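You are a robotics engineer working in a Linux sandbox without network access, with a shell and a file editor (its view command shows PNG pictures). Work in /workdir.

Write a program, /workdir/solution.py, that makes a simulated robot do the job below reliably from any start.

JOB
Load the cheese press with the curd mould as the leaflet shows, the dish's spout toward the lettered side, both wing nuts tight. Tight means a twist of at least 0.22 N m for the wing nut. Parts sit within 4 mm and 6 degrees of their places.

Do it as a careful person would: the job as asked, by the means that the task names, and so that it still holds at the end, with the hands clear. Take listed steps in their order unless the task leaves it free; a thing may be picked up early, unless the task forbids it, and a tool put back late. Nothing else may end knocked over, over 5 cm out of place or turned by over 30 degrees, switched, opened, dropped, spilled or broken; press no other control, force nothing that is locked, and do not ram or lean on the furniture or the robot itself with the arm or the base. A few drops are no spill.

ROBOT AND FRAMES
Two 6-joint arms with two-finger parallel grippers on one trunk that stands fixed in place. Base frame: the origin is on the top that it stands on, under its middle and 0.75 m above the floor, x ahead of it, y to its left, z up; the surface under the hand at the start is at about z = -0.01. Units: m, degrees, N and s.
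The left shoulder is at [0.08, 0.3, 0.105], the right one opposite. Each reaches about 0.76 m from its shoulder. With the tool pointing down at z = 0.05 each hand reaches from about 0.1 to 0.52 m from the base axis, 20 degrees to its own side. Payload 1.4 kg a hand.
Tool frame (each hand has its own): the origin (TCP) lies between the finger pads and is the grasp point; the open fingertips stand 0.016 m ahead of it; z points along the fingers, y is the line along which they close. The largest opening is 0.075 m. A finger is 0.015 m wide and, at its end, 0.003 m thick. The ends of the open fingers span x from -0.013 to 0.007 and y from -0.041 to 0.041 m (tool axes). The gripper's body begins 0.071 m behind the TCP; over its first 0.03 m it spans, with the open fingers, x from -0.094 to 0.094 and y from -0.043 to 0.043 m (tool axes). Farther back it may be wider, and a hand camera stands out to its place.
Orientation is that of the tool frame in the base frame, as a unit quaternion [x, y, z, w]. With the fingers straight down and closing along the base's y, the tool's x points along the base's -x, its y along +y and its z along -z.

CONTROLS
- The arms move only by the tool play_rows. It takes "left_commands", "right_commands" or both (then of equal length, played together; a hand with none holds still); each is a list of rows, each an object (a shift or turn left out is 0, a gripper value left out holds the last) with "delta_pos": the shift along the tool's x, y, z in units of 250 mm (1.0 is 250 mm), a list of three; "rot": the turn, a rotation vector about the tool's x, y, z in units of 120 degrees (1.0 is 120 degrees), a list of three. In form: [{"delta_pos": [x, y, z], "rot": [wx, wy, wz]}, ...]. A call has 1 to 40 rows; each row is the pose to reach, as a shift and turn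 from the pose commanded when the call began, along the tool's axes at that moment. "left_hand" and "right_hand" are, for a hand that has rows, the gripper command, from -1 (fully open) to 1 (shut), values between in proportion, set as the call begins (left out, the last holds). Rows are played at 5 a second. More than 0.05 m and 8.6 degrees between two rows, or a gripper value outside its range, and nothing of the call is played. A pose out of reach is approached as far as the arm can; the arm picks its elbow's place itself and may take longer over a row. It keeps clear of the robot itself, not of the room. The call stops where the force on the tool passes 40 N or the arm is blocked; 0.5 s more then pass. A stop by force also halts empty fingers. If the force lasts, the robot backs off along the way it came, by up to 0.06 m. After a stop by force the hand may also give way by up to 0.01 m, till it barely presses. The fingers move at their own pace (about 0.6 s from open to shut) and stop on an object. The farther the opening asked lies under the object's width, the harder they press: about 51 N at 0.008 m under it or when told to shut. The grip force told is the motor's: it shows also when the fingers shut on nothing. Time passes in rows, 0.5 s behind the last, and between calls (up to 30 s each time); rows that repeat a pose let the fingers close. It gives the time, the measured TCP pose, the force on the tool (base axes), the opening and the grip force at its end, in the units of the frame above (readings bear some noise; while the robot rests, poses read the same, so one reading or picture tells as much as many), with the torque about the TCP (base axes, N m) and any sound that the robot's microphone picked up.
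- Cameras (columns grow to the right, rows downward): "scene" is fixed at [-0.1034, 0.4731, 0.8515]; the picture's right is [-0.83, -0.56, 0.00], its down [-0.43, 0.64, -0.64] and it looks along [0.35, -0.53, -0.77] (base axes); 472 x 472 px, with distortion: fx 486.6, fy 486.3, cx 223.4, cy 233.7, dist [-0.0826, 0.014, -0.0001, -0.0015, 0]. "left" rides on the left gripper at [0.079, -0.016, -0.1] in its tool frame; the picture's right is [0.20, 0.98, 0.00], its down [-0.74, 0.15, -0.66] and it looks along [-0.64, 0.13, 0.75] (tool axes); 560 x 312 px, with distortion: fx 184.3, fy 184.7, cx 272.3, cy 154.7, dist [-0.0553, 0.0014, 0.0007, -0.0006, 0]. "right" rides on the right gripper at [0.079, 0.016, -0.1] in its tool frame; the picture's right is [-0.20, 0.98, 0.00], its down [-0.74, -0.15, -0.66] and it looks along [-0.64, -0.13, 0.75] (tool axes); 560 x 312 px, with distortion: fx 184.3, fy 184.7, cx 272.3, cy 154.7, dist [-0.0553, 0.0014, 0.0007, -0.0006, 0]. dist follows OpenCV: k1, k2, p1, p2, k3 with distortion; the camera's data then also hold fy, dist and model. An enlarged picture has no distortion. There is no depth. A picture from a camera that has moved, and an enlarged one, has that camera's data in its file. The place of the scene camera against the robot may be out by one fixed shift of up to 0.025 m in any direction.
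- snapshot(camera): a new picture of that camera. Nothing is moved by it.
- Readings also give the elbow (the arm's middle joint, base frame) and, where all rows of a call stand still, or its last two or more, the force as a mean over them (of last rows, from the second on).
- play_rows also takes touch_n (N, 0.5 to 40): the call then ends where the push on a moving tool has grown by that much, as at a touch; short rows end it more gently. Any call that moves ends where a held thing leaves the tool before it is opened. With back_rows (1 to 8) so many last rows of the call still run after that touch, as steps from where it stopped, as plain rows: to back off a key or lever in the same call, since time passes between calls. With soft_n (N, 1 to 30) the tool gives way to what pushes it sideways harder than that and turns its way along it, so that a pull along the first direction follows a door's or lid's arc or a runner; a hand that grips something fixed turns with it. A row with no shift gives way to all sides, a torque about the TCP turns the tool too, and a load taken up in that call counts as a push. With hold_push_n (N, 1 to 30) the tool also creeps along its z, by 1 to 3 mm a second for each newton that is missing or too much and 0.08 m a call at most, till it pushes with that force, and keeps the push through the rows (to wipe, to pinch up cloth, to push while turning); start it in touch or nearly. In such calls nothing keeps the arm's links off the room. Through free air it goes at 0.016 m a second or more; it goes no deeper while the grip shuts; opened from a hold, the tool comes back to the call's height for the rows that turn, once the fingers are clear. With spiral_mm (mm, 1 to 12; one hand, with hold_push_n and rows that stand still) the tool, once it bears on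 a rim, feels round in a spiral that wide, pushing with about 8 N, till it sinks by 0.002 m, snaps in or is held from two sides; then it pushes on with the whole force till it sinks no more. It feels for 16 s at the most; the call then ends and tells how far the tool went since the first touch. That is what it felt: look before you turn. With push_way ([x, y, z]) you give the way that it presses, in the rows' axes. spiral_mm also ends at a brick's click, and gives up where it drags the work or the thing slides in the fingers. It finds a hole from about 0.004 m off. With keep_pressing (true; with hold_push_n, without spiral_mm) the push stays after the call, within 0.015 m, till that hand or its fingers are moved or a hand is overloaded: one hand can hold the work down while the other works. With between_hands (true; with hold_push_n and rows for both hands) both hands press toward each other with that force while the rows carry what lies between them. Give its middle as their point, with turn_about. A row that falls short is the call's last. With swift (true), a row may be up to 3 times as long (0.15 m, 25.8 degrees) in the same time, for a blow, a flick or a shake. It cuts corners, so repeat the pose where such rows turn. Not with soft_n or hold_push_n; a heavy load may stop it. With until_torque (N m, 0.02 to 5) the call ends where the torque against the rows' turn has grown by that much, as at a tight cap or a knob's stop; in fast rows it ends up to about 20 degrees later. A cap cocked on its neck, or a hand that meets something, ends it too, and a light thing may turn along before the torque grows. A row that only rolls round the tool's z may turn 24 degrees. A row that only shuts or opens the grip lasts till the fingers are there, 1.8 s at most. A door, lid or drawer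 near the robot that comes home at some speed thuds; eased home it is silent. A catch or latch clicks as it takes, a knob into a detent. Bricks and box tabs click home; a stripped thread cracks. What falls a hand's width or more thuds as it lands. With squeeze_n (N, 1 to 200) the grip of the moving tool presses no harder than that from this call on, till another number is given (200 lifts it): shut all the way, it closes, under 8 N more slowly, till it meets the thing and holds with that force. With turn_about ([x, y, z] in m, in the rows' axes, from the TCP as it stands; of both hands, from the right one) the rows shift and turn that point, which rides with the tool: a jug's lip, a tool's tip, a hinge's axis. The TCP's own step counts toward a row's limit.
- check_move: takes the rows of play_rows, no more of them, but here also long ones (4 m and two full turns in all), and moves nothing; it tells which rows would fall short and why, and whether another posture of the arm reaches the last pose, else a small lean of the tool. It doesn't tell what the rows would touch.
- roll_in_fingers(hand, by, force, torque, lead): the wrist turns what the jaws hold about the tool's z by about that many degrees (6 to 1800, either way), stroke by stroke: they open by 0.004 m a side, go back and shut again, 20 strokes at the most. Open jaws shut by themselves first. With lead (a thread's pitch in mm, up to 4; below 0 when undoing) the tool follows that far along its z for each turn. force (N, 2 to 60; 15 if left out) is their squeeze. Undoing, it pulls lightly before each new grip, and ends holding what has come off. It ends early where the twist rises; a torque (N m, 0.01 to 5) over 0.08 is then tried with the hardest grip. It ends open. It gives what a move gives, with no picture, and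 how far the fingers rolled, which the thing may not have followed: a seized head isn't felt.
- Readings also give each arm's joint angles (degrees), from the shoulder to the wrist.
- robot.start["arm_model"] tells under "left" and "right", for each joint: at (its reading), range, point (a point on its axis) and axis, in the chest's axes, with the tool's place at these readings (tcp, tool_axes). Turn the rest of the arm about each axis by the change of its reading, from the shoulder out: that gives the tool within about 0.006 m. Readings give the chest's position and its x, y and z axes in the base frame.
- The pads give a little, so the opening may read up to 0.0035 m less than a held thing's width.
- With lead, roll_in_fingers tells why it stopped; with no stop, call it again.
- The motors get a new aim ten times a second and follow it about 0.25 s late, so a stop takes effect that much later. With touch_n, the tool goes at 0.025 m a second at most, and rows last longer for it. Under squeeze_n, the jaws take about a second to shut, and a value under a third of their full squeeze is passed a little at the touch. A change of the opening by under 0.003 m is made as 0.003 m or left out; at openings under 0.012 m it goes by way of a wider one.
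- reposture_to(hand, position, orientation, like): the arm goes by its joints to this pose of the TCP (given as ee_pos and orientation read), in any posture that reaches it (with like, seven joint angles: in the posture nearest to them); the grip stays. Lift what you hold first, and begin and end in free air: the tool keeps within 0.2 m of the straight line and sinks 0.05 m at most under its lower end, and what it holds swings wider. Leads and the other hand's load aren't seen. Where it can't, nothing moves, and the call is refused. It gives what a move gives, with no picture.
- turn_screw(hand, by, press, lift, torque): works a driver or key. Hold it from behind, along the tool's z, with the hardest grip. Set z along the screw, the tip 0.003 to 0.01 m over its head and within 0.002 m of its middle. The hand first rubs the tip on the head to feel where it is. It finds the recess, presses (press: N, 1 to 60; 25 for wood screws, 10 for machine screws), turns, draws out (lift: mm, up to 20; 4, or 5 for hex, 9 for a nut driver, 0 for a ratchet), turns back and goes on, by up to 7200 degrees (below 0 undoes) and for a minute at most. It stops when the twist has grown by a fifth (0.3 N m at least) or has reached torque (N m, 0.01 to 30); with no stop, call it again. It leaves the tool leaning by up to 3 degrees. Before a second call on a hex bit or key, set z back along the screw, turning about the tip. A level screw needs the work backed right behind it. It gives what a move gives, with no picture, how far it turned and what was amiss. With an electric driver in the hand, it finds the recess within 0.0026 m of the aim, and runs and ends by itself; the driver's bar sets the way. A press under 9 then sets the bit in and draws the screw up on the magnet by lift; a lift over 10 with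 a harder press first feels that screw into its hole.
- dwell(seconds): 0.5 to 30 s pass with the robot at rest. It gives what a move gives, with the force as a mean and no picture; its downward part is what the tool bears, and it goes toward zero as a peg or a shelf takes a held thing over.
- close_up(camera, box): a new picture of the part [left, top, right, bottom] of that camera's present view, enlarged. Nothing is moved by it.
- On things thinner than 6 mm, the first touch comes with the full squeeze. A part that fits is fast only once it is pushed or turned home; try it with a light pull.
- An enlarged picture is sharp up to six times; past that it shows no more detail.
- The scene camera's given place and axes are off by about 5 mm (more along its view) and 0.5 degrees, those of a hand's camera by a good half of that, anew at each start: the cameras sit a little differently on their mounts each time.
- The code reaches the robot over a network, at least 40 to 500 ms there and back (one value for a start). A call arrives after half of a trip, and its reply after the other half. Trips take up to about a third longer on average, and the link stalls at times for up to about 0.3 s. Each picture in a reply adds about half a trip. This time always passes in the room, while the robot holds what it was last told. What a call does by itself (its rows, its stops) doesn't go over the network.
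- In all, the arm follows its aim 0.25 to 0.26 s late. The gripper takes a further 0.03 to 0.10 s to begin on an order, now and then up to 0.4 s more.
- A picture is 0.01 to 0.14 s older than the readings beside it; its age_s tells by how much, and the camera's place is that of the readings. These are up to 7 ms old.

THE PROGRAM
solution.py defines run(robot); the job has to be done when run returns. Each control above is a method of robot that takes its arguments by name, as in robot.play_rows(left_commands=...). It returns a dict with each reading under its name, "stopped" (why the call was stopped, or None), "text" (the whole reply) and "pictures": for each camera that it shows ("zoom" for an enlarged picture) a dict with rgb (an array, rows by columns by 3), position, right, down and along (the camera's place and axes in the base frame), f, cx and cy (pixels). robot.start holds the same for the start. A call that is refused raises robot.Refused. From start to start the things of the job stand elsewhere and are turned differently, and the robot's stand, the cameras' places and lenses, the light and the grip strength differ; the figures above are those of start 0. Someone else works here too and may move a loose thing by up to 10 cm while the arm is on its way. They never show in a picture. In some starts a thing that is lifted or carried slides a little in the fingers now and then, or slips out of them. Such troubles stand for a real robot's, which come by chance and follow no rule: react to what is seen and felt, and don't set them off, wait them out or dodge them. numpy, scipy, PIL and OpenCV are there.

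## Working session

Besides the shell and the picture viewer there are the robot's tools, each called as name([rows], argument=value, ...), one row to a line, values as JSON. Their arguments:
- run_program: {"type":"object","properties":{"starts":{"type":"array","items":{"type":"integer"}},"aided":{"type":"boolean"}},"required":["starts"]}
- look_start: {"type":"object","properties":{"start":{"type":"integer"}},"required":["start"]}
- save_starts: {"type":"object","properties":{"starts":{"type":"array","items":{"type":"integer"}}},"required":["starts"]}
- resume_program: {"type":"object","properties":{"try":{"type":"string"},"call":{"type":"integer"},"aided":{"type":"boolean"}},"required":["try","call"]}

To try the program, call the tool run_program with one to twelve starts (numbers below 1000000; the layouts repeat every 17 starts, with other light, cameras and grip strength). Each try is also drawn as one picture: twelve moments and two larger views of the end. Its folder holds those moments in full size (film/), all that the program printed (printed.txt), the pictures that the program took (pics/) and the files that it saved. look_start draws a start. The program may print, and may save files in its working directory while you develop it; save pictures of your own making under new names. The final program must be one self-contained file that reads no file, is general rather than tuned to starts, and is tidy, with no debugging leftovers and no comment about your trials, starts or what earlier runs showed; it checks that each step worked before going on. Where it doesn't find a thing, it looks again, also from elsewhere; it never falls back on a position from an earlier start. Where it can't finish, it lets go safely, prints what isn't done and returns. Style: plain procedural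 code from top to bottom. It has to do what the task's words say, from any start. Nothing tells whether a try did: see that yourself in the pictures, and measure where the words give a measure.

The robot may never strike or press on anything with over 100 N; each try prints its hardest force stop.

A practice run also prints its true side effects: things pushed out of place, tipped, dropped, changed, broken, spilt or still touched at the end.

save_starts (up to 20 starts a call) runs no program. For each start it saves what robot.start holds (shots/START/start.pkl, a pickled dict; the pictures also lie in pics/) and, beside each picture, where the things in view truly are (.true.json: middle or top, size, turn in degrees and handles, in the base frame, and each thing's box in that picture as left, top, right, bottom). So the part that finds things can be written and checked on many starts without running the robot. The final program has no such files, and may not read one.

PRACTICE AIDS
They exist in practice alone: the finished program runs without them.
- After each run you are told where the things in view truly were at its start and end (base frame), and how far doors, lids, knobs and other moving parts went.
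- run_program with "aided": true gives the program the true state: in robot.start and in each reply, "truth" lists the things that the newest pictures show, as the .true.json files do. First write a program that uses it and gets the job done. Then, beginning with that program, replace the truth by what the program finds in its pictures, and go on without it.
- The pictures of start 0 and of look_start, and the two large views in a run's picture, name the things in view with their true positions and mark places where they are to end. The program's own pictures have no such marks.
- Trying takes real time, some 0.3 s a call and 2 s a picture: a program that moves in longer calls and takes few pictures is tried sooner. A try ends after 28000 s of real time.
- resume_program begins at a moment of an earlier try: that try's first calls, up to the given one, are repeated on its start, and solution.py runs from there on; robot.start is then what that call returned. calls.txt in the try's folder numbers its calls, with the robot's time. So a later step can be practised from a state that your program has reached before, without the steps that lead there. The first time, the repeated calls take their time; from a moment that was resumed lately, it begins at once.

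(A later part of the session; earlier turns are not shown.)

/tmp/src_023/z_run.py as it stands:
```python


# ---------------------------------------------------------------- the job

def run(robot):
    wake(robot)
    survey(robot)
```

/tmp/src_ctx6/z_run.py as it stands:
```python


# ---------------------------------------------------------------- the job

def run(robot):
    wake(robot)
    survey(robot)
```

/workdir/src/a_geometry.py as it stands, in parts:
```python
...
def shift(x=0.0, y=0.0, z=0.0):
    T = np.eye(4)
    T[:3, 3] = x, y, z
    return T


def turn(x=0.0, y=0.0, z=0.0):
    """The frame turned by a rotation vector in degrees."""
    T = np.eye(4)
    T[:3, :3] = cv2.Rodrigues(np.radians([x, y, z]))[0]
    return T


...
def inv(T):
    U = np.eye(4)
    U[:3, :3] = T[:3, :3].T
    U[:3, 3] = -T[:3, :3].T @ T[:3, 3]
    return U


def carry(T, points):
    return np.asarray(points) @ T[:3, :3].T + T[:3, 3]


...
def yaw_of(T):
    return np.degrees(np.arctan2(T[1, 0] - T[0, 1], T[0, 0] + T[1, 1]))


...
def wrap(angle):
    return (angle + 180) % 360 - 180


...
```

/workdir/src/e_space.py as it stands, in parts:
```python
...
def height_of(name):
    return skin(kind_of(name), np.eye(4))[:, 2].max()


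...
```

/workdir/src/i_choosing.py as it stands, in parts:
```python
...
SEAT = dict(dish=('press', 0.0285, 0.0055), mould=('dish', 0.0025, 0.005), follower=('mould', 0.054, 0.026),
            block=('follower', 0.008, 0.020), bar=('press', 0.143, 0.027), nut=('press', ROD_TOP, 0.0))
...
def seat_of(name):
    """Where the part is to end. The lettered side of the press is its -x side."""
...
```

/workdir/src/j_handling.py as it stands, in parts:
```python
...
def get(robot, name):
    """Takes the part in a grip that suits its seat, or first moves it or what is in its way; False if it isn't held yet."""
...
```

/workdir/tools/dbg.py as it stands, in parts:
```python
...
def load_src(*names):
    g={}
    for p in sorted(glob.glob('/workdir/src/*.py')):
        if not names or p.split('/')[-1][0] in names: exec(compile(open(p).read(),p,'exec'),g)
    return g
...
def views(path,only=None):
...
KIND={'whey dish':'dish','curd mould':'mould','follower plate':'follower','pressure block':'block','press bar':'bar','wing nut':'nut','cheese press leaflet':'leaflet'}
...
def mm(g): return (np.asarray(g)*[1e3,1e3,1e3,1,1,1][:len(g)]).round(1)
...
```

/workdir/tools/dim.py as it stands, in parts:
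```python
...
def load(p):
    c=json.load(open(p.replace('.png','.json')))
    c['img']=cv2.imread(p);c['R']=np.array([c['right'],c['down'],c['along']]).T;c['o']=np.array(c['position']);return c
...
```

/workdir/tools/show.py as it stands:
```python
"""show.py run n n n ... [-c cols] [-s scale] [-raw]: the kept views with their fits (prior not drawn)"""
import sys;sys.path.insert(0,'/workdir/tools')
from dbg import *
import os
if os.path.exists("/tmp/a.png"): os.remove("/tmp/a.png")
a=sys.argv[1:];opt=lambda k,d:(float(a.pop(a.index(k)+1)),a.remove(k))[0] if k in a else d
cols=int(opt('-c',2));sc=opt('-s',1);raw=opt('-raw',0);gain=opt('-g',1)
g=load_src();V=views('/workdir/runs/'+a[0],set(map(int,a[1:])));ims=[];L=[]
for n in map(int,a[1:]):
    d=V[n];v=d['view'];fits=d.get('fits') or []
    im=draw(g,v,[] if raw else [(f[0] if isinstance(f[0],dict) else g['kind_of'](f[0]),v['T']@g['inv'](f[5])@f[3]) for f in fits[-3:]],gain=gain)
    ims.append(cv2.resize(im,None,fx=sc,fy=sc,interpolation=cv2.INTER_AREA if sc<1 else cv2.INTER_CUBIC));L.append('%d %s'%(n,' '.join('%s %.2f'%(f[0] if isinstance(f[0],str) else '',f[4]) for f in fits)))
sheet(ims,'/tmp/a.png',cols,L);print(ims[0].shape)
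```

```bash
cd /workdir && cat > tools/ev_bias.py <<'E'
import sys,time,re;sys.path.insert(0,'/workdir/tools')
from dbg import *
g=load_src();globals().update({k:v for k,v in g.items() if k not in('mm',)})
kind=sys.argv[1]
for r in sys.argv[2:]:
  for r in sorted(glob.glob('/workdir/runs/'+r)):
    V=pickle.load(open(r+'/views.pkl','rb'));out=[]
    nuts=[t['centre'] for t in V[-1]['truth'] if 'nut' in t['name']];dish=[t for t in V[-1]['truth'] if 'dish' in t['name']]
    if len(nuts)!=2 or nuts[0][2]<.1: continue
    c=np.mean(nuts,0);P=shift(c[0],c[1],dish[0]['centre'][2]-.01-.0285)@turn(z=yaw_of(V[-1]['things']['press']))
    for n,d in enumerate(V[:-1]):
        h=d['tag']
        if h!='scene' and d['arms'][h]['load']==kind and any(f[0]=='press' for f in d['fits']):
            t=[t for t in d['truth'] if KIND.get(t['name'])==kind];f=[f for f in d['fits'] if f[0]==kind];p=[f for f in d['fits'] if f[0]=='press'][-1]
            if t and f:
                E=inv(inv(p[5])@p[3])@inv(f[-1][5])@f[-1][3]
                e=carry(E,(.015*(kind=='dish'),0,height_of(kind)/2))-carry(inv(P),t[0]['centre'])
                if E[2,3]<seat_of.__globals__['SEAT'][kind][1]+SEAT[kind][2]+.008: out.append('#%d%s y%.1f'%(n,mm(e),wrap(2*(yaw_of(P@E)-t[0]['yaw']+90))/2))
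    print(r[-11:],' '.join(out[-int(5 if '*' not in sys.argv[2] else 1):] if '*' in sys.argv[2] else out))
E
python3 tools/ev_bias.py dish 032_start1; python3 tools/ev_bias.py dish '032_start*'; grep "sink.* of 6" runs/032_*/log.txt | awk '{printf "%s %s, ", substr($1,10,8),$(NF-2)}'
```

```text
/032_start1 #33[-1.7  0.1  2.2] y0.2 #35[-1.6 -0.4  1.7] y-0.5 #41[-1.3  0.1  1.6] y-0.6 #47[-1.6 -0.6  1.5] y-0.4 #49[-1.1 -0.2  2.2] y-0.5 #55[-1.8  0.1  2.2] y-0.3 #67[-0.3 -0.  -1.6] y0.4
/032_start1 #67[-0.3 -0.  -1.6] y0.4
032_start18 #43[-0.1 -0.4  1. ] y0.5
032_start19 #28[ 0.8 -0.1  1. ] y0.3
032_start20 #20[-0.5  1.1  0.7] y-0.6
032_start22 #30[ 0.2 -0.5  1.7] y0.2
032_start26 #21[-0.  -0.1  1.4] y0.2
032_start29 #21[ 0.1 -0.1  1.9] y-0.1
/032_start3 #22[-1.   1.   1.6] y-0.6
032_start31 #48[-0.9 -0.1  0.5] y0.5
032_start33 #49[-0.8 -0.8  1. ] y0.0
/032_start5 #20[ 1.1  1.1 -0.9] y-0.3
start1/l 2.7, start1/l 3.2, start1/l 2.8, start1/l 3.5, start1/l -0.2, start18/ 1.5, start18/ 1.8, start19/ 3.8, start19/ 2.1, start20/ 1.4, start21/ 2.3, start22/ 1.1, start26/ 1.3, start29/ 2.0, start3/l 2.3, start31/ 3.8, start31/ 1.5, start33/ 2.0, start5/l -0.4, 
```

```bash
cd /workdir && python3 tools/ev_bias.py bar 032_start31; python3 tools/ev_bias.py bar '032_start*'; grep "sink.* of 27" runs/0{27,32}_*/log.txt | awk '{printf "%s %s, ", substr($1,15,2),$(NF-2)}'; echo; awk -F'[][]' '$2>640 && $2<1500' runs/032_start31/log.txt | grep -E "sink|stir|TROUB|best_grip|seated|take|stopover" | cut -c1-120
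```

```text
032_start31 #121[ 3.4 -3.6  2.5] y-0.1 #123[ 3.3 -3.6  1.5] y0.7 #143[ 3.1 -4.7  1.6] y0.5 #145[ 2.7 -3.7  0.7] y0.7 #187[ 3.1 -3.5  0.1] y0.5 #189[ 2.1 -3.6 -0. ] y0.6 #207[ 1.9 -2.6 -1.1] y0.7 #231[ 2.9 -3.3 -0. ] y0.5 #233[ 3.  -3.9 -0.5] y0.8
/032_start1 #156[ 0.4 -1.3 -3.2] y-0.5
032_start18 #156[ 1.2 -1.6 -3.6] y-0.3
032_start19 #125[-0.1  1.7 -1. ] y0.3
032_start20 #107[ 0.8 -0.2 -0.8] y-0.7
032_start22 #122[-0.6  0.9  2.6] y-0.5
032_start26 #119[ 1.  -0.9 -0.2] y-1.0
032_start29 #98[0.8 0.3 1.6] y-0.1
/032_start3 #113[ 1.  -1.9 -0.6] y-0.9
032_start31 #233[ 3.  -3.9 -0.5] y0.8
032_start33 #162[ 0.6  1.1 -2.1] y0.1
/032_start5 #111[-0.5  2.2 -0.5] y-0.0
11 14.0, 16 10.5, 17 16.6, 20 14.8, 23 13.7, 24 13.2, 25 8.3, 27 15.0, 30 26.1, 30 30.0, 30 17.3, 32 10.2, 5/ 15.9, 1/ 16.1, 18 15.1, 19 15.4, 20 14.9, 22 16.3, 26 10.7, 29 16.3, 3/ 14.3, 31 30.1, 31 33.2, 31 29.9, 31 32.3, 31 28.8, 31 30.9, 31 27.6, 31 30.7, 31 28.2, 31 14.5, 33 27.0, 33 11.7, 33 14.6, 5/ 14.7, 
[ 644.2]   stir [ 3.9  2.6 27.8  1.4 -0.8 -0.1] F[2. 3. 2.]
[ 644.2]  sink False lifted 30.1 of 27
[ 711.7]   stir [ 1.6  0.4 31.   1.1 -0.6 -0.4] F[-0.  1.  2.]
[ 725.2]   stir [ 3.   2.1 31.1  1.3 -0.8 -0.2] F[-2. -2. -1.]
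[ 725.2]  sink False lifted 33.2 of 27
[ 789.3]   stir [ 3.1  2.2 27.6  0.9 -0.6 -0.3] F[-1. -1.  0.]
[ 802.8]   stir [ 2.9  3.6 27.2  1.6 -0.7 -0. ] F[-3. -2. -2.]
[ 802.8]  sink False lifted 29.9 of 27
[ 910.9]   stir [ 2.3  1.7 29.7  1.1 -0.8 -0.4] F[-1.  0.  1.]
[ 924.4]   stir [ 4.3  3.6 29.7  1.5 -0.9 -0.4] F[1. 1. 3.]
[ 924.4]  sink False lifted 32.3 of 27
[ 926.5] TROUBLE the bar does not go into its place
[ 943.0]  best_grip bar 4.7 right b-25 o60
[ 962.9]  take bar True
[ 974.8] TROUBLE the bar has slipped
[ 997.9]  best_grip bar 4.1 right b-25 o60
[1017.8]  take bar True
[1080.0]   stir [ 3.2  3.6 26.4  1.1 -0.4 -0.1] F[-1. -2. -0.]
[1093.4]   stir [ 2.3  4.9 26.2  1.6 -0.4  0. ] F[-4. -3. -4.]
[1093.4]  sink False lifted 28.8 of 27
[1146.1]   stir [ 1.6  0.9 28.8  0.9 -0.3 -0. ] F[-3. -3. -4.]
[1159.6]   stir [ 1.1  1.  29.2  1.  -0.4 -0.1] F[-4. -2. -4.]
[1159.6]  sink False lifted 30.9 of 27
[1212.3]   stir [ 2.2 -0.5 26.   0.6 -0.4 -0.2] F[-2. -2. -2.]
[1230.7]   stir [ 2.3  1.1 26.3  0.8 -0.5 -0.2] F[-3. -2. -3.]
[1230.7]  sink False lifted 27.6 of 27
[1272.1]   stir [ 0.8 -0.6 28.8  0.5 -0.4 -0.2] F[-1.  0. -1.]
[1285.5]   stir [ 0.2 -0.6 29.4  0.8 -0.3  0. ] F[-3. -2. -4.]
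[1285.5]  sink False lifted 30.7 of 27
[1288.4] TROUBLE the bar does not go into its place
[1304.7]  best_grip bar 4.8 right b-25 o60
[1328.1]  take bar True
[1400.8]   stir [ 2.6  2.1 25.6  1.  -0.5 -0.3] F[-4. -4. -3.]
[1414.3]   stir [ 2.5  4.3 25.6  1.6 -0.3 -0.1] F[-3. -1. -3.]
[1414.3]  sink False lifted 28.2 of 27
[1461.7]   stir [ 1.6 -2.3 25.2  0.2 -0.6  0.2] F[-4. -3. -4.]
[1466.8]  sink True lifted 14.5 of 27
[1481.5]  shows_seated bar True [('press bar', [0.305, 0.014, 0.147], 87.0)]
[1481.5] best_grip first nut 3.4 left b-25 o36
[1481.5] best_grip second nut 2.1 right b-20 o36
[1481.5] best_grip first nut 4.5 right b-35 o36
[1481.5] best_grip second nut 4.7 right b-20 o60
[1481.5]  best_grip first nut 3.4 left b-25 o36
```

```bash
cd /workdir && awk -F'[][]' '$2>560 && $2<625' runs/032_start31/log.txt | grep -E "fit_|sight_press|travel|lookout" | cut -c1-130 | tail -22; python3 tools/show.py 032_start31 113 117 122 123 -c 2
```

```text
[ 563.0]    fit_part #111 bar share 0.65 step [ 0.9  0.5 -0.2  0.  -0.1  0.1]
[ 567.5]    fit_part #112 bar share 0.58 step [ 0.3  0.1 -0.   0.2 -0.3 -0.2]
[ 567.5]  lookout [42.5 19.  -0.   6.5 -5.5 -0. ]
[ 575.0]  travel right q[ 49.  37.  35.  85.  79. -37.] miss [-3.8  1.7 -0.2 -0.1  0.3  0.2]
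[ 575.0]   fit_part #113,114 bar share 0.62 step [ 0.  -0.2  0.2 -0.  -0.1 -0.1]
[ 575.0]   fit_press #115,113,114 press share 0.43 step [-11.3  12.3  -0.2   1.6   1.    0.3]
[ 575.0]   fit_press #115,113,114 press share 0.43 step [-0.1  0.4 -1.1  0.2 -0.1  0.1]
[ 575.0]  sight_press True [ 0.1 -0.5 -0.9  1.3  0.8 -1. ]
[ 575.0]  lookout [42.5 19.  -0.   5.  -4.2  0. ]
[ 579.5]   fit_part #116,117 bar share 0.59 step [-0.   0.2 -0.2  0.1  0.1  0.1]
[ 579.5]   fit_press #118,116,117 press share 0.44 step [-1.3 -0.5  0.7 -0.   0.  -0.2]
[ 579.5]  sight_press True [ 0.1 -0.3 -1.   1.2  0.7 -1.2]
[ 583.3]   fit_part #119 bar share 0.61 step [ 0.1 -0.3  0.1  0.  -0.  -0.1]
[ 583.3]   fit_press #120,119 press share 0.52 step [-0.4  0.8  2.3 -0.3 -0.5  0.6]
[ 583.3]  sight_press True [-0.4 -0.5 -0.2  0.7  0.3 -1. ]
[ 600.8]   fit_part #121 bar share 0.58 step [-0.   0.2 -0.2  0.3 -0.1  0.1]
[ 600.8]   fit_press #122,121 press share 0.59 step [ 0.9 -0.5  0.9 -0.3 -0.1 -0.1]
[ 600.8]  sight_press True [-0.4 -0.8  0.7  0.   0.1 -1.1]
[ 616.8]   fit_part #123 bar share 0.63 step [ 0.   0.1 -0.1  0.1  0.   0. ]
[ 616.8]   fit_press #124,123 press share 0.59 step [ 1.1 -1.2  0.5 -0.3 -0.  -0.2]
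[ 616.8]  sight_press True [-0.3 -1.1  1.3 -0.4 -0.1 -1.1]
(312, 560, 3)
```

View /tmp/a.png

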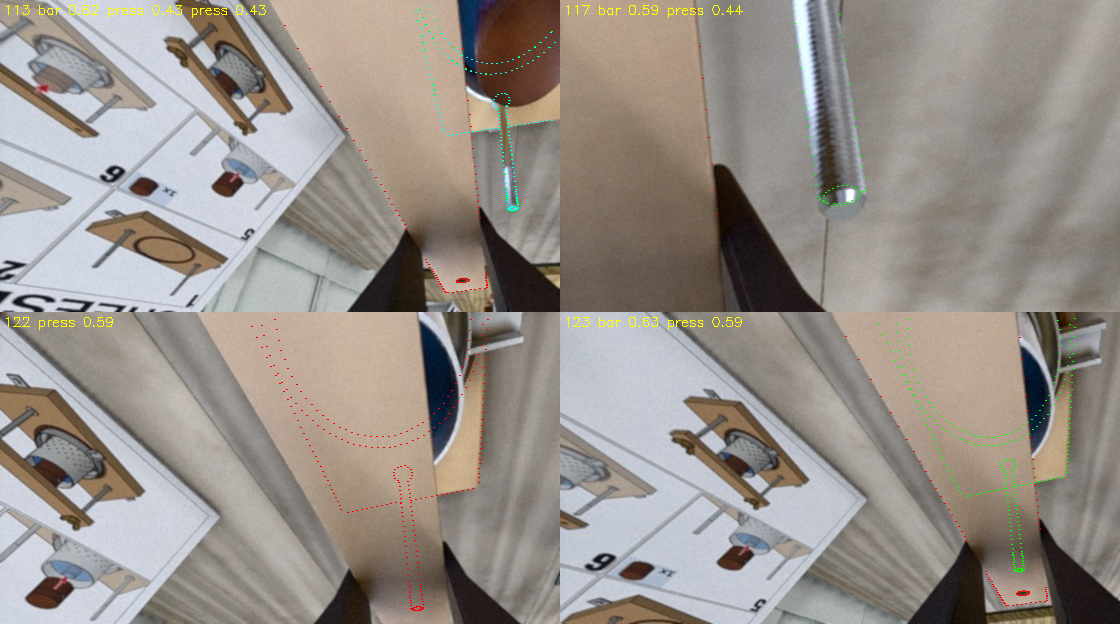

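```bash
cd /workdir && grep -h "best_grip bar" runs/032_*/log.txt | awk '{printf "%s ", $(NF-1)}'; echo; echo "-- 18"; awk -F'[][]' '$2>1495 && $2<1600' runs/032_start18/log.txt | grep -vE "fit_|observe|sight_press|jaws" | cut -c1-130 | head -24; echo "-- 29"; awk -F'[][]' '$2>615 && $2<670' runs/032_start29/log.txt | grep -E "fit_|take" | cut -c1-130; echo "-- 1"; awk -F'[][]' '$2>1695 && $2<1709' runs/032_start1/log.txt | cut -c1-130 | tail -7; echo "-- 5"; awk -F'[][]' '$2>575 && $2<594' runs/032_start5/log.txt | cut -c1-130 | tail -6
```

```text
b-45 b0 b10 b-45 b0 b25 b0 b10 b-20 b-5 b10 b-30 b-30 b-5 b-20 b-25 b-25 b-25 b-25 b-20 b10 
-- 18
[1499.2]   settle right off 4.1 [ 0.1 -0.3 -6.7 -0.7  0.4  0. ]
[1499.2]   check_hold True part [ -0.  -95.7 168.3] y109.9 t0.3
[1516.0]   settle right off 1.2 [-0.4 -0.8 -1.  -0.4  0.2  0. ]
[1516.0]   check_hold True part [ -0.4 -95.9 174.1] y109.7 t1.0
[1533.0]   settle right off 9.5 [ 1.3  2.1 14.7  1.9 -1.4 -0.1]
[1533.0] TROUBLE the second nut cannot be brought over its place
[1541.0]  travel right q[29. 59. 28. 54. 99. 20.] miss [ 3.6 -1.2  8.9  0.8 -0.8  0.1]
[1541.0]  check_hold True part [ 299.4 -240.4   79.1] y35.4 t8.9
[1543.9]   glide right True miss [ 2.8  3.   9.   0.6 -1.2 -0. ] F[-4. -3. -0.]
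[1548.9]  settle right off 8.0 [ -1.7  -0.3 -12.8  -0.4   0.9   0.1]
[1550.6]  glide right True miss [ 1.1  0.5  7.5  0.4 -0.7 -0.1] F[-6. -2. -0.]
[1554.2]  glide right True miss [ -2.2  -1.8 -17.4   0.3  -0.6  -0.1] F[7. 3. 1.]
[1554.2]  best_grip second nut 8.6 right b-40 o42
[1554.2]  stopover second nut 6.8 [150.  60.   0.] y90.0 t0.0
[1559.2]  permitted right True
[1563.1]   travel right q[ 25.  57.  25.  55.  77. -11.] miss [ 0.2 -1.5  0.4  0.2  0.2 -0.3]
[1565.3]    glide right True miss [ 0.1 -0.4  2.4  0.2  0.   0.1] F[-5. -2. -1.]
[1565.3]   settle right off 1.5 [-0.3 -0.6  2.   1.7 -3.1  0.1]
[1568.5]    glide right True miss [ 0.2 -0.3  4.3  0.3 -0.3 -0. ] F[1. 0. 2.]
[1568.5]   settle right off 2.7 [ 0.2 -0.3  4.3  0.3 -0.3 -0. ]
[1570.4]    glide right True miss [-0.6  0.6  1.7  0.2  0.1  0.3] F[-2. -1.  2.]
[1570.4]   settle right off 1.4 [-0.6  0.6  1.7  0.2  0.1  0.3]
[1572.5]   glide right True miss [-0.9  1.7 -0.4  0.1 -0.1 -0. ] F[3. 1. 1.]
[1582.2]   settle right off 0.4 [ 0.2  0.  -0.5  0.  -0.1  0.1]
-- 29
[ 623.3]    fit_part #105 first nut share 0.51 step [-1.8 -1.1  0.2 -0.1 -0.1  0.1]
[ 628.1]    fit_part #106 first nut share 0.20 step [ 0.2  0.5 -2.6 -0.3  1.  -0.9]
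[ 628.1]    fit_part #107 first nut share 0.22 step [ 2.9  2.7 -1.8  4.6 -1.6  2.1]
[ 628.1]    fit_part #108 first nut share 0.64 step [-3.7 -5.3  5.7 -1.  -4.5 -0.1]
[ 635.8]  take first nut False
[ 639.5]    fit_part #109 first nut share 0.50 step [ -8.1 -12.    1.5  -1.5   0.8 -12.2]
[ 639.5]  take first nut False
[ 643.5]    fit_part #110 first nut share 0.53 step [ 0.1 -0.2 -1.1  0.3  0.1  0.1]
[ 643.5]    fit_part #111 first nut share 0.53 step [ 0.   0.  -0.3  0.1  0.   0. ]
[ 646.9]    fit_part #112 first nut share 0.50 step [-4.6 -3.  -1.   0.   0.2 -0.2]
[ 655.0]  take first nut False
-- 1
[1703.5]   settle left off 2.4 [-0.3 -2.2 -1.2 -0.4  0.3 -0.1]
[1704.7]   note STOP stopped in row 1 (left hand): the force on the tool passed its limit at 40 N (the readings are from after the
[1705.7]   steady stopped in row 1 (left hand): the force on the tool passed its limit at 40 N (the readings are from after the st
[1708.5]   jaws left 0.060 -> 0.0597 0N call 587
[1708.5]     fit_part #230 second nut share 0.58 step [-0.2  1.8  0.   0.   0.1 -4.1]
[1708.5]    observe second nut True [ -0.1 -94.9 166.2] y-122.7 t0.1
[1708.5]   on_rod True [ -0.1 -94.9 166.2] y-122.7 t0.1 [(-33.0, 0, 0.16), (52.0, 0, 0.165)]
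-- 5
[ 590.6]   on_rod True [  0.   95.  165.3] y52.4 t0.0 [(45.0, 0, 0.161)]
[ 592.6]   glide left True miss [ 0.8  0.4  0.3  0.1 -0.5 -0. ] F[-3. -1. -4.]
[ 592.6]  screw_down first nut True at 269
[ 592.6]  best_stroke left b-25 mid 386 half 60
[ 592.6]  best_stroke left b-25 mid 386 half 60
[ 593.9]  jaws left 0.060 -> 0.0596 0N call 296
```

```bash
cd /workdir && wc -l src/* && cat src/j_handling.py
```

```text
    91 src/a_geometry.py
   174 src/b_shapes.py
   235 src/c_vision.py
   115 src/d_kinematics.py
   198 src/e_space.py
   179 src/f_robot.py
   195 src/g_looking.py
   174 src/h_finding.py
   140 src/i_choosing.py
   382 src/j_handling.py
   208 src/k_screwing.py
    38 src/z_run.py
  2129 total
# ---------------------------------------------------------------- taking

def observe(hand, name, slack, views, anew=False):
    """Fits a resting thing in the hand's pictures, which corrects its pose and the arm's errors; False if it doesn't show."""
    T, views = THINGS[name], [past_hand(hand, view) for view in views]
    fit, share, info = fit_part(views, name, T, seeming(hand, T, slack), anew)
    if not convincing(views, name, fit, share, 0.1):
        return False
    turned = gap(T, fit)[5]
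    THINGS[name] = adopt(hand, nudged(T, np.r_[np.zeros(5), turned * (abs(turned) > 10)]), fit, info, slack)
    return True


def spot(robot, hand, name):
    """Looks at a loose part where it was last seen and around there; False if it isn't there."""
    T, on_table = THINGS[name], THINGS[name][2, 3] < 0.01
    THINGS[name] = upright(T, 0) if on_table else T
    for across, yaw in ((0.002, 4), (0.012, 90)):
        slack = spread_of(across, *((0.0004, 0.2) if on_table else (0.001, 1)), 0 if kind_of(name) in ROUND else yaw)
        view = look_at(robot, hand, name, 0.004 + 2 * np.sqrt(np.trace(seeming(hand, T, slack)[:2, :2])))
        if observe(hand, name, slack, [view], anew=yaw > 10):
            return True
    return False


def bore_on_top(robot, hand):
    return bore_shows(look_at(robot, hand, 'block'), 'block', THINGS['block'] @ FALLEN['block-upturned'])


def gripping(hand):
    return ARMS[hand]['opening'] > 0.002


def check_hold(robot, hand, views=()):
    """Fits the held part in the hand's pictures, as it may have shifted between the pads; False if that fails."""
    arm, here = ARMS[hand], tool(hand)
    name, T = arm['load'], here @ arm['hold']
    pads = here @ shift(z=0.008)
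    J = np.kron(np.eye(2), here[:3, :3])
    J[:3, 3:] = np.radians(np.cross(here[:3, :3].T, T[:3, 3] - pads[:3, 3]).T)
    for doubt in (1, 2.5, 5) if gripping(hand) else ():
        cov = J @ np.diag((doubt * np.array([0.002, 0.0005, 0.002, 1.5, 3, 1.5])) ** 2) @ J.T
        guesses = [pads @ shift(z=0.002 * doubt * out) @ turn(y=2.5 * doubt * tip) @ inv(pads) @ T
                   for out, tip in ((0, 1), (0, -1), (1, 0), (1, 1), (1, -1))]
        seen = [posed(hand, view) for view in views] if views and doubt == 1 else [look_at(robot, hand, name, 0.006 * doubt)]
        fit, share, _ = fit_part(seen, name, T, cov, guesses=guesses)
        if convincing(seen, name, fit, share, 0.1):
            arm['hold'] = inv(here) @ fit
            return True
    return False


def take(robot, name, hand, G, opening):
    """Takes the part with the tool at G in its frame and lifts it; False if it has moved or didn't come along."""
    arm, was, top = ARMS[hand], THINGS[name], height_of(name)

    def gripped():
        return upright(THINGS[name]) @ G

    def above(tips):
        return shift(z=tips - carry(G, (0, 0, TIP))[2]) @ gripped()

    heights = max(0.11 - was[2, 3], top + 0.03), top + 0.016, top + 0.006
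    travel(robot, hand, leaned(hand, above(heights[0]), room=4))
    arm['halt'] = None
    for tips in heights:
        if not spot(robot, hand, name):
            forget(name)
            return False
        if name == 'block' and name in LAST_SEEN and bore_on_top(robot, hand):
            THINGS['block-upturned'] = THINGS.pop(name)
            return False
        moved = gap(was, THINGS[name])
        if np.linalg.norm(moved[:2]) > 0.015 or abs(moved[5]) > 10:
            return False
        settle(robot, hand, above(tips), 0.003 + 0.03 * (tips - top), tries=2)
    glide(robot, hand, gripped(), 0.25, free=False)
    for _ in range(3):
        if arm['halt'] or settle(robot, hand, gripped(), 0.0012, tries=3) > 0.004:
            arm['shunned'].append(angles(hand, gripped()))
            glide(robot, hand, above(top + 0.02))
            return False
        if not spot(robot, hand, name) or np.linalg.norm(gap(tool(hand), gripped())[:3]) < 0.0022:
            break
    jaws(robot, hand, 0)
    offset = inv(tool(hand)) @ THINGS[name]
    arm.update(load=name, hold=shift(y=inv(G)[1, 3] - offset[1, 3]) @ offset, release=opening, light=arm['sag'].copy())
    loosen(hand, 0.3)
    glide(robot, hand, shift(z=0.04) @ tool(hand), 0.3)
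    if check_hold(robot, hand):
        return True
    if gripping(hand):
        glide(robot, hand, was @ inv(offset), 0.3, free=False)
        let_go(robot, hand)
    return False


def let_go(robot, hand):
    """Opens the jaws and draws them up out of the part."""
    arm = ARMS[hand]
    name = arm['load']
    THINGS[name] = pose_of(name)
    jaws(robot, hand, arm['release'])
    arm.update(load=None, sag=arm['light'])
    loosen(hand, 0.3)
    rise = THINGS[name][2, 3] + height_of(name) + 0.018 - carry(tool(hand), (0, 0, TIP))[2]
    glide(robot, hand, shift(z=rise) @ tool(hand), 0.3)


def holder(name):
    return next(hand for hand, arm in ARMS.items() if arm['load'] == name)


# ---------------------------------------------------------------- placing

def best_turn(hand, goal, turned, rise, skip=()):
    """The goal, turned in the way that suits the present hold best."""
    arm, goals = ARMS[hand], goal @ turns(2, turned)
    return turned[np.argmin(strain(hand, arm['load'], goals @ inv(arm['hold']), arm['release'], rise, skip))]


def marks_of(hand):
    """The points of the held part's foot that have to meet their places, in the tool's frame."""
    arm = ARMS[hand]
    return carry(arm['hold'], [(0, y, 0) for y in (RODS if arm['load'] == 'bar' else [0])])


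def holding_at(hand, T):
    """The tool's pose that has the held part at T, tipped as far as the wrist needs."""
    return tool(hand, leaned(hand, T @ inv(ARMS[hand]['hold']), T[:3, 3]))


def set_down(robot, hand, goal):
    """Lowers the held part to the table at goal."""
    name = ARMS[hand]['load']
    if goal is None:
        raise Trouble(f'there is no free place for the {name}')
    goal = goal @ turn(z=best_turn(hand, goal, ALIKE[kind_of(name)], 0.03))
    travel(robot, hand, angles(hand, holding_at(hand, shift(z=0.07) @ goal)))
    check_hold(robot, hand)
    settle(robot, hand, holding_at(hand, shift(z=0.012) @ goal), 0.004, marks_of(hand), 1)
    if not gripping(hand):
        raise Trouble(f'the {name} has slipped out')
    glide(robot, hand, holding_at(hand, shift(z=-0.004) @ goal), 0.1, free=False)
    let_go(robot, hand)
    THINGS[name] = upright(THINGS[name], 0)
    if tilt_of(goal) > 10:
        forget(name)


def rods_for(name):
    return RODS if name == 'bar' else [y for y, nut in zip(RODS, PARTS[5:]) if nut == name]


def in_sight(hand, T, points):
    """The share of the points that the hand's camera would see past the held part with the tool at T."""
    arm = ARMS[hand]
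    view = dict(CAMERAS[hand], T=T @ arm['mount'])
    cover = [(fingers(arm['opening'])[1], T), (SHAPES[kind_of(arm['load'])], T @ arm['hold'])]
    return np.mean(in_picture(view, pixel(view, points), 10) & ~covered(cover, view['T'][:3, 3], points))


def lookout(hand, over):
    """Joint readings that hold the part at over, or beside it if it would hide the knob or rods that it goes on."""
    name = ARMS[hand]['load']
    rings = [ring(0.008, ROD_TOP, y=y) for y in rods_for(name)] + [ring(0.014, 0.113)] * (name == 'block')
    if not rings:
        return angles(hand, holding_at(hand, over))
    points = carry(THINGS['press'], np.vstack(rings)[:, :3])
    steps = corners(np.arange(-5, 6) * 0.014, np.arange(-3, 4) * 0.02, [0])
    q = np.array([angles(hand, holding_at(hand, over @ shift(*step))) for step in steps])
    able = (spare(hand, q) > 2) & (arm_room(hand, q, solids(skip=[name])) > 0.015)
    seen = np.array([in_sight(hand, T, points) for T in tool(hand, q)])
    return q[np.argmax(able * (1 + seen) - 3 * np.linalg.norm(steps, axis=1))]


def sight_seat(robot, hand, press_too=True):
    """Looks at the held part, the press and what the part goes on."""
    name = ARMS[hand]['load']
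    support = SEAT[kind_of(name)][0]
    views = [look_at(robot, hand, thing, 0.006) for thing in (name, support) if thing != 'press']
    for y in rods_for(name):
        rod = carry(THINGS['press'], rod_end(y)[:, :3])
        if in_sight(hand, tool(hand), rod) > 0.1:
            views.append(close_up(robot, hand, rod, 0.012))
    if not check_hold(robot, hand, views):
        raise Trouble(f'the {name} has slipped')
    if press_too:
        sight_press(robot, hand, views)
    if support != 'press':
        observe(hand, support, spread_of(0.0007, 0.0004, 0.3, 0), views)


def lifted(hand, seat):
    """How high the held part's foot still is above its seat."""
    return carry(tool(hand), marks_of(hand))[:, 2].max() - seat[2, 3]


def lower(robot, hand, seat, height):
    """Eases the held part toward so high above its seat, and gives how high it then is."""
    ease(robot, hand, angles(hand, holding_at(hand, shift(z=height) @ seat)), free=False)
    return lifted(hand, seat)


def stir(robot, hand, seat, radius):
    """Rubs the held part lightly round its seat's mouth in a spiral, out one way and in the other, so that it drops in."""
    name = ARMS[hand]['load']
    T = upright(seat, pose_of(name)[2, 3] - 0.004)
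    out = np.linspace(0.001, radius, int(radius / 0.00017))
    size, a = np.r_[out, out[::-1], 0], np.r_[out, out[::-1] + 0.0006, 0] * 2 * np.pi / 0.0012
    swing = np.degrees(size / ROD_Y) * 0.7 * np.sin(0.62 * a) * (name == 'bar')
    path = [angles(hand, holding_at(hand, nudged(T, np.r_[r * np.cos(b), r * np.sin(b), 0, 0, 0, w])))
            for r, b, w in zip(size, a, swing)]
    drive(robot, hand, path, free=False)


def line_up(robot, hand, turned, hover, press_too=True):
    """Brings the held part to hover just over its seat's mouth, turned by so much; gives the seat as last seen.

    Without press_too, the press is looked at only from beside the seat, where the part hides less of it.
    """
    name = ARMS[hand]['load']
    depth = SEAT[kind_of(name)][2]

    def over(height):
        return shift(z=depth + height) @ seat_of(name) @ turn(z=turned)

    travel(robot, hand, lookout(hand, over(0.03)))
    sight_seat(robot, hand)
    if name in ('block', 'bar'):
        glide(robot, hand, tool(hand, lookout(hand, over(0.022))))
        sight_seat(robot, hand)
        glide(robot, hand, holding_at(hand, over(0.022)))
    settle(robot, hand, holding_at(hand, over(0.013)), 0.002, marks_of(hand), 2)
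    for look in range(5):
        sight_seat(robot, hand, press_too)
        T = holding_at(hand, over(hover))
        miss = carry(tool(hand), marks_of(hand)) - carry(T, marks_of(hand))
        if np.linalg.norm(miss * (1, 1, 0.3), axis=1).max() < 0.0008 + 0.0002 * look:
            break
        if settle(robot, hand, T, 0.0008, marks_of(hand), 3) > 0.006:
            raise Trouble(f'the {name} cannot be brought over its place')
    return over(-depth)


def sink(robot, hand, seat, depth):
    """Lowers the held part into its seat's mouth, rubbing it about if it catches; False if it stays out."""
    lower(robot, hand, seat, depth - 0.007)
    for radius in (0.003, 0.005, None):
        if depth > 0.01 and depth - 0.009 < lifted(hand, seat) < depth:
            lower(robot, hand, seat, depth - 0.013)
        if lifted(hand, seat) < depth - (0.009 if depth > 0.01 else 0.003):
            return True
        if radius:
            stir(robot, hand, seat, radius)
    return False


def place(robot, name):
    """Sets the held part on its seat, as near to the press's middle as that lets it go."""
    hand, depth = holder(name), SEAT[name][2]
    for attempt in range(4):
        turned = best_turn(hand, seat_of(name), end_turns(name), depth + 0.006, ['mould'])
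        seat = line_up(robot, hand, turned, 0.004, name != 'bar' or attempt % 2 == 0)
        if sink(robot, hand, seat, depth):
            home = shift(*THINGS['press'][:2, 3] - seat[:2, 3]) @ seat
            if depth > 0.01:
                glide(robot, hand, holding_at(hand, shift(z=0.006) @ home), 0.15, free=False)
                for height in (0.003, -0.001):
                    lower(robot, hand, home, height)
            if lifted(hand, home) < 0.012:
                return let_go(robot, hand)
        glide(robot, hand, holding_at(hand, shift(z=depth + 0.03) @ seat), 0.2)
    raise Trouble(f'the {name} does not go into its place')


def shows_seated(robot, hand, name):
    """Whether the hand's camera shows the part in its place."""
    seat = seat_of(name)
    seat = seat @ turn(z=min(ALIKE[name], key=lambda a: abs(wrap(yaw_of(inv(seat) @ THINGS[name]) - a))))
    views = [look_at(robot, hand, name)]
    sight_press(robot, hand, views)
    for guess in (upright(THINGS[name], seat[2, 3]), seat, THINGS[name]):
        THINGS[name] = guess
        if observe(hand, name, spread_of(0.002, 0.001, 0.8, 0 if name in ROUND else 2), views):
            off = gap(seat, THINGS[name])
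            return (np.linalg.norm(THINGS[name][:2, 3] - THINGS['press'][:2, 3]) < 0.003 and off[2] < 0.0025
                    and np.linalg.norm(off[3:5]) < (1.5 if name == 'dish' else 2.5) and (name in ROUND or abs(off[5]) < 3)
                    and (name != 'dish' or spout_shows([posed(hand, views[0])], THINGS[name])))
    return False


def seated(robot, name):
    """Whether the part shows in its place, from where the hand at work is or else from elsewhere."""
    hand = min(HANDS, key=lambda hand: (ARMS[hand]['parked'], np.linalg.norm(ARMS[hand]['foot'] - THINGS['press'][:2, 3])))
    tried = [ARMS[hand]['q']]
    while not shows_seated(robot, hand, name):
        if len(tried) == 3 or not go_look(robot, hand, skin(name, seat_of(name))[:, :3], avoid=tried):
            return False
        tried.append(ARMS[hand]['q'])
    return True


def in_the_way(name):
    """A loose part that stands where this one has to go, or None."""
    body = skin(kind_of(name), seat_of(name))[:, :3]
    for other in PARTS:
        if other in THINGS and other not in PLACED + [name]:
            if distance(body, [(THINGS[other] @ frame, *sizes) for frame, *sizes in BULK[kind_of(other)]]).min() < 0.006:
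                return other
    return None


def next_move(name):
    """The part to take next, which is a fallen one, one in this one's way or itself; its stopover or None; and the grip."""
    fallen = next((thing for thing in THINGS if kind_of(thing) in FALLEN), None)
    moved = fallen or in_the_way(name) or name
    grip = best_grip(name, seat_of(name), end_turns(name), True) if moved == name else [np.inf]
    strained, aside = raised(moved) if fallen else stopover(moved) if grip[0] > 5.5 else (np.inf, None)
    if strained + 2.5 < grip[0]:
        grip = best_grip(moved, aside, ALIKE[kind_of(moved)], False)
    else:
        aside = None
    if grip[0] > 40:
        forget(moved)
        raise Trouble(f'the {moved} is out of reach')
    return moved, aside, grip[1:]


def permitted(robot, hand, T):
    """Whether the robot, which keeps its own distance from itself, would bring the tool down to T with room to spare."""
    park(robot, other_than(hand))
    way = route(hand, leaned(hand, shift(z=0.1) @ T, room=4))
    if way is None:
        return False
    around = [leaned(hand, shift(*step) @ T) for step in corners((-0.005, 0.005), (-0.005, 0.005), [0])]
    path = np.vstack([way[::len(way) // 34 + 1], way[-1], around])
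    return 'fall short' not in robot.check_move(**rows_for(hand, in_range(hand, path)))['text']


def get(robot, name):
    """Takes the part in a grip that suits its seat, or first moves it or what is in its way; False if it isn't held yet."""
    for _ in range(25):
        moved, aside, (hand, G, opening) = next_move(name)
        bearings_taken(robot, hand)
        jaws(robot, hand, opening)
        if permitted(robot, hand, THINGS[moved] @ G):
            taken = take(robot, moved, hand, G, opening)
            if taken and aside is not None:
                set_down(robot, hand, aside)
            return taken and aside is None
        ARMS[hand]['shunned'].append(angles(hand, THINGS[moved] @ G))
    raise Trouble(f'the {name} cannot be got at')


def empty_hands(robot):
    """After a mishap: sets down what a hand still holds, and forgets the place of what it has lost."""
    for hand, arm in ARMS.items():
        name = arm['load']
        if name and gripping(hand):
            arm['shunned'].append(arm['q'])
            set_down(robot, hand, THINGS[name] if THINGS[name][2, 3] < 0.01 else stopover(name)[1])
        elif name:
            forget(name)
            arm.update(load=None, sag=arm['light'])
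            park(robot, hand)


def bring(robot, name, put, check):
    """Takes the part and has put() set it in its place, over again until check() finds it there."""
    why = f'the {name} does not sit right'
    for _ in range(12):
        try:
            empty_hands(robot)
            find(robot)
            if name in THINGS and np.linalg.norm(gap(seat_of(name), THINGS[name])[:3]) < 0.015 and check(robot, name):
                return PLACED.append(name)
            if not missing() and get(robot, name):
                put(robot, name)
        except (Trouble, robot.Refused) as trouble:
            why = trouble
    raise Trouble(why)
```

```bash
cd /workdir && cat src/z_run.py src/f_robot.py
```

```text
# ---------------------------------------------------------------- the job

def put_down_here(robot, hand):
    """Lowers what the hand holds straight down till it rests on something, and lets go."""
    name = ARMS[hand]['load']
    body, obstacles = skin(kind_of(name), pose_of(name))[:, :3], solids(skip=[name])
    drop = next(z for z in np.arange(0, 1, 0.002) if distance(body - z * UP, obstacles).min() <= 0)
    glide(robot, hand, shift(z=-drop) @ tool(hand), 0.15, free=False)
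    let_go(robot, hand)


def withdraw(robot):
    """Sets down what is still held and takes the hands clear."""
    with suppress(Trouble, robot.Refused):
        empty_hands(robot)
    for hand in sorted(HANDS, key=lambda hand: ARMS[hand]['load'] is None):
        with suppress(Trouble, robot.Refused):
            if ARMS[hand]['load']:
                put_down_here(robot, hand)
            park(robot, hand)


def run(robot):
    wake(robot)
    try:
        survey(robot)
        for name in PARTS[:5]:
            bring(robot, name, place, seated)
        pair_nuts()
        for name in PARTS[5:]:
            bring(robot, name, start_thread, run_down)
        tighten(robot)
    except (Trouble, robot.Refused) as trouble:
        undone = [f'placing the {name}' for name in PARTS if name not in PLACED] + ['tightening the nuts']
        print(f'Stopped, because {trouble}. Not done: {", ".join(undone)}.')
    withdraw(robot)
# ---------------------------------------------------------------- moving

NOW = {}
FRICTION = np.array([0.5, 0.85, 0.95, 0.9, 0.65, 0.65])  # degrees by which a joint trails its aim
WIDEST = 0.075


class Trouble(Exception):
    """A step can't be done."""


def note(reply):
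    NOW.update(reply)
    for hand in HANDS:
        T = shift(*NOW[hand + '_ee_pos'])
        T[:3, :3] = Rotation.from_quat(NOW[hand + '_orientation']).as_matrix()
        ARMS[hand].update(q=joints(hand, T), opening=NOW[hand + '_opening'])
    return reply


def loosen(hand, degrees):
    """Lets the joints' offsets drift a little, as they do with posture and load, and the first by its backlash."""
    k = np.arange(21)[ARMS[hand]['offsets']]
    ERRORS['cov'][k, k] += np.maximum(degrees * np.array([0.5, 0.6, 0.7, 1, 1, 1]), (0.15, 0, 0, 0, 0, 0)) ** 2


def steady(robot, hand, aim):
    """Gives the arm a known aim again, after a stop has reset it."""
    arm = ARMS[hand]
    arm.update(aim=in_range(hand, aim), lead=np.zeros(6))
    T = links(hand, arm['aim'])[1]
    try:
        note(robot.reposture_to(hand=hand, position=T[:3, 3].tolist(), like=list(NOW[hand + '_joint angles']),
                                orientation=Rotation.from_matrix(T[:3, :3]).as_quat().tolist()))
    except robot.Refused:
        arm['aim'] = arm['q']


def rows_for(hand, aims):
    """Joint aims as rows, whose rotation vectors run on without a jump past half a turn."""
    rows, last = [], np.zeros(3)
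    for T in inv(links(hand, ARMS[hand]['aim'])[1]) @ links(hand, aims)[1]:
        last = min((rotvec(T), rotvec(T) - 360 * unit(rotvec(T))), key=lambda v: np.linalg.norm(v - last))
        rows.append(dict(delta_pos=(T[:3, 3] / 0.25).tolist(), rot=(last / 120).tolist()))
    return {hand + '_commands': rows}


def play(robot, hand, aims, **how):
    """Plays joint aims as rows; False if the robot stopped short."""
    arm = ARMS[hand]
    for first in range(0, len(aims), 40):
        part, before = aims[first:first + 40], arm['q']
        reply = note(robot.play_rows(**rows_for(hand, part), **how))
        moved = np.abs(arm['q'] - before)
        loosen(hand, min(0.06 * np.sqrt(moved.max()), 0.4) + min(0.012 * moved[:3].max(), 0.5))
        if reply['stopped'] or 'out of reach' in reply['text']:
            arm['halt'] = reply['stopped'] or 'out of reach'
            steady(robot, hand, arm['q'] + arm['sag'])
            steady(robot, other_than(hand), ARMS[other_than(hand)]['aim'])
            return False
        arm['aim'] = part[-1]
    return True


def in_range(hand, q):
    low, high = ARMS[hand]['range']
    return np.clip(q, low + 1.2, high - 1.2)


def drive(robot, hand, path, pace=1.0, free=True, wait=0, **how):
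    """Takes the arm through a path of joint readings after wait rows, each joint's aim leading it by its friction.

    In free air, some of what it then still trails by is taken for sag and made up for from there on.
    """
    arm = ARMS[hand]
    if spare(hand, np.array(path)).min() < min(spare(hand, arm['q']), 0) - 3:
        raise Trouble(f'the {hand} arm cannot reach so far')
    q = paced(hand, np.vstack([arm['q'], path]), pace)
    aims = [arm['aim']] * (1 + wait)
    for step, goal in zip(np.diff(q, axis=0), q[1:]):
        arm['lead'] = np.clip(arm['lead'] + 8 * step, -FRICTION, FRICTION)
        aims.append(in_range(hand, goal + arm['lead'] + arm['sag']))
    done = play(robot, hand, paced(hand, np.array(aims + aims[-1:]), 1.5)[1:], **how)
    if done and free:
        arm['sag'] += 0.3 * np.clip(arm['aim'] - arm['q'] - arm['lead'] - arm['sag'], -2, 2)
    return done


def glide(robot, hand, T, pace=0.4, **how):
    """Moves the tool to T in a straight line."""
    here = tool(hand)
    step = gap(here, T)
    count = int(np.linalg.norm(step[:3]) / 0.012 + np.linalg.norm(step[3:]) / 5) + 1
    path = [leaned(hand, nudged(here, step * k / count), room=2.0) for k in range(1, count + 1)]
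    return drive(robot, hand, path, pace, **how)


def ease(robot, hand, goal, free=True, rows=20):
    """A short, exact move: the joints' aims quiver about the goal less and less, which undoes their friction."""
    arm = ARMS[hand]
    k = np.arange(rows)[:, None]
    middle = arm['q'] + (goal - arm['q']) * np.minimum((k + 1) / (0.4 * rows), 1) + arm['sag']
    quiver = FRICTION * (1, 1, -1, 1, 1, 1) * (1.3 - 0.8 * k / rows) * (-1) ** (k // 2)
    aims = in_range(hand, np.vstack([middle + quiver, middle[-1]]))
    arm['lead'] = np.zeros(6)
    done = play(robot, hand, paced(hand, np.vstack([arm['aim'], aims]), 1.5)[1:])
    if done and free:
        arm['sag'] += 0.85 * np.clip(arm['aim'] - arm['q'] - arm['sag'], -1.5, 1.5)
    return done


def settle(robot, hand, T, within=0.001, marks=((0, 0, 0.01),), tries=4):
    """Corrects the tool's pose till some points that ride on it are within so much of their places; gives the miss."""
    arm, goal = ARMS[hand], leaned(hand, T, carry(T, marks).mean(0), 2.5)
    T, start, sag = tool(hand, goal), tool(hand), arm['sag'].copy()
    if np.linalg.norm(gap(start, T)[:3]) > 0.008:
        glide(robot, hand, T)
        if np.linalg.norm(gap(tool(hand), T)[:3]) > 0.02:
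            arm.update(sag=sag, shunned=arm['shunned'] + [goal])
            glide(robot, hand, start)
            raise Trouble(f'the {hand} arm was held up')
        sag = arm['sag'].copy()
    for attempt in range(tries + 1):
        off = np.linalg.norm((carry(tool(hand), marks) - carry(T, marks)) * (1, 1, 0.6), axis=1).max()
        if off < within and np.linalg.norm(gap(tool(hand), T)[3:]) < 0.4 + 600 * within or attempt == tries:
            break
        if not ease(robot, hand, goal):
            break
    if off > within + 0.002:
        arm['sag'] = sag
    return off


def jaws_at(hand, opening):
    """The order for the jaws; with a squeeze given they shut gently."""
    return {hand + '_hand': float(np.clip(1 - 2 * opening / WIDEST, -1, 1)), 'squeeze_n': 200}


def jaws(robot, hand, opening):
    play(robot, hand, np.tile(ARMS[hand]['aim'], (3, 1)), **jaws_at(hand, opening))


def travel(robot, hand, goal):
    """Goes to the joint readings goal by a clear way, with the other arm out of it, and backs off if it is held up."""
    arm = ARMS[hand]
    if goal is not arm['rest']:
        park(robot, other_than(hand))
    way, sag, start = route(hand, goal), arm['sag'].copy(), arm['q']
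    if way is None:
        arm['shunned'].append(goal)
        raise Trouble(f'there is no clear way for the {hand} arm')
    arm['parked'] = False
    if not drive(robot, hand, way, 0.8 if arm['load'] else 1.2):
        raise Trouble(f'the {hand} arm was stopped')
    if np.linalg.norm(gap(tool(hand), tool(hand, goal))[:3]) > 0.035:
        arm['sag'] = sag
        passed = np.vstack([start, way[:np.argmin(np.linalg.norm(way - arm['q'], axis=1))]])
        drive(robot, hand, passed[::-1][:5], 0.6, free=False)
        raise Trouble(f'the {hand} arm was held up')
    arm['parked'] = goal is arm['rest']


def park(robot, hand):
    if not ARMS[hand]['parked']:
        travel(robot, hand, ARMS[hand]['rest'])


def wake(robot):
    """Sets up what is kept of the robot."""
    learn_arms(robot.start)
    note(robot.start)
    THINGS.clear()
    PLACED.clear()
    for hand, arm in ARMS.items():
        arm.update(aim=arm['q'], lead=np.zeros(6), sag=np.zeros(6), load=None, hold=None, parked=False, sighted=False,
                   halt=None, shunned=[])
    learn_cameras(robot.start)
```

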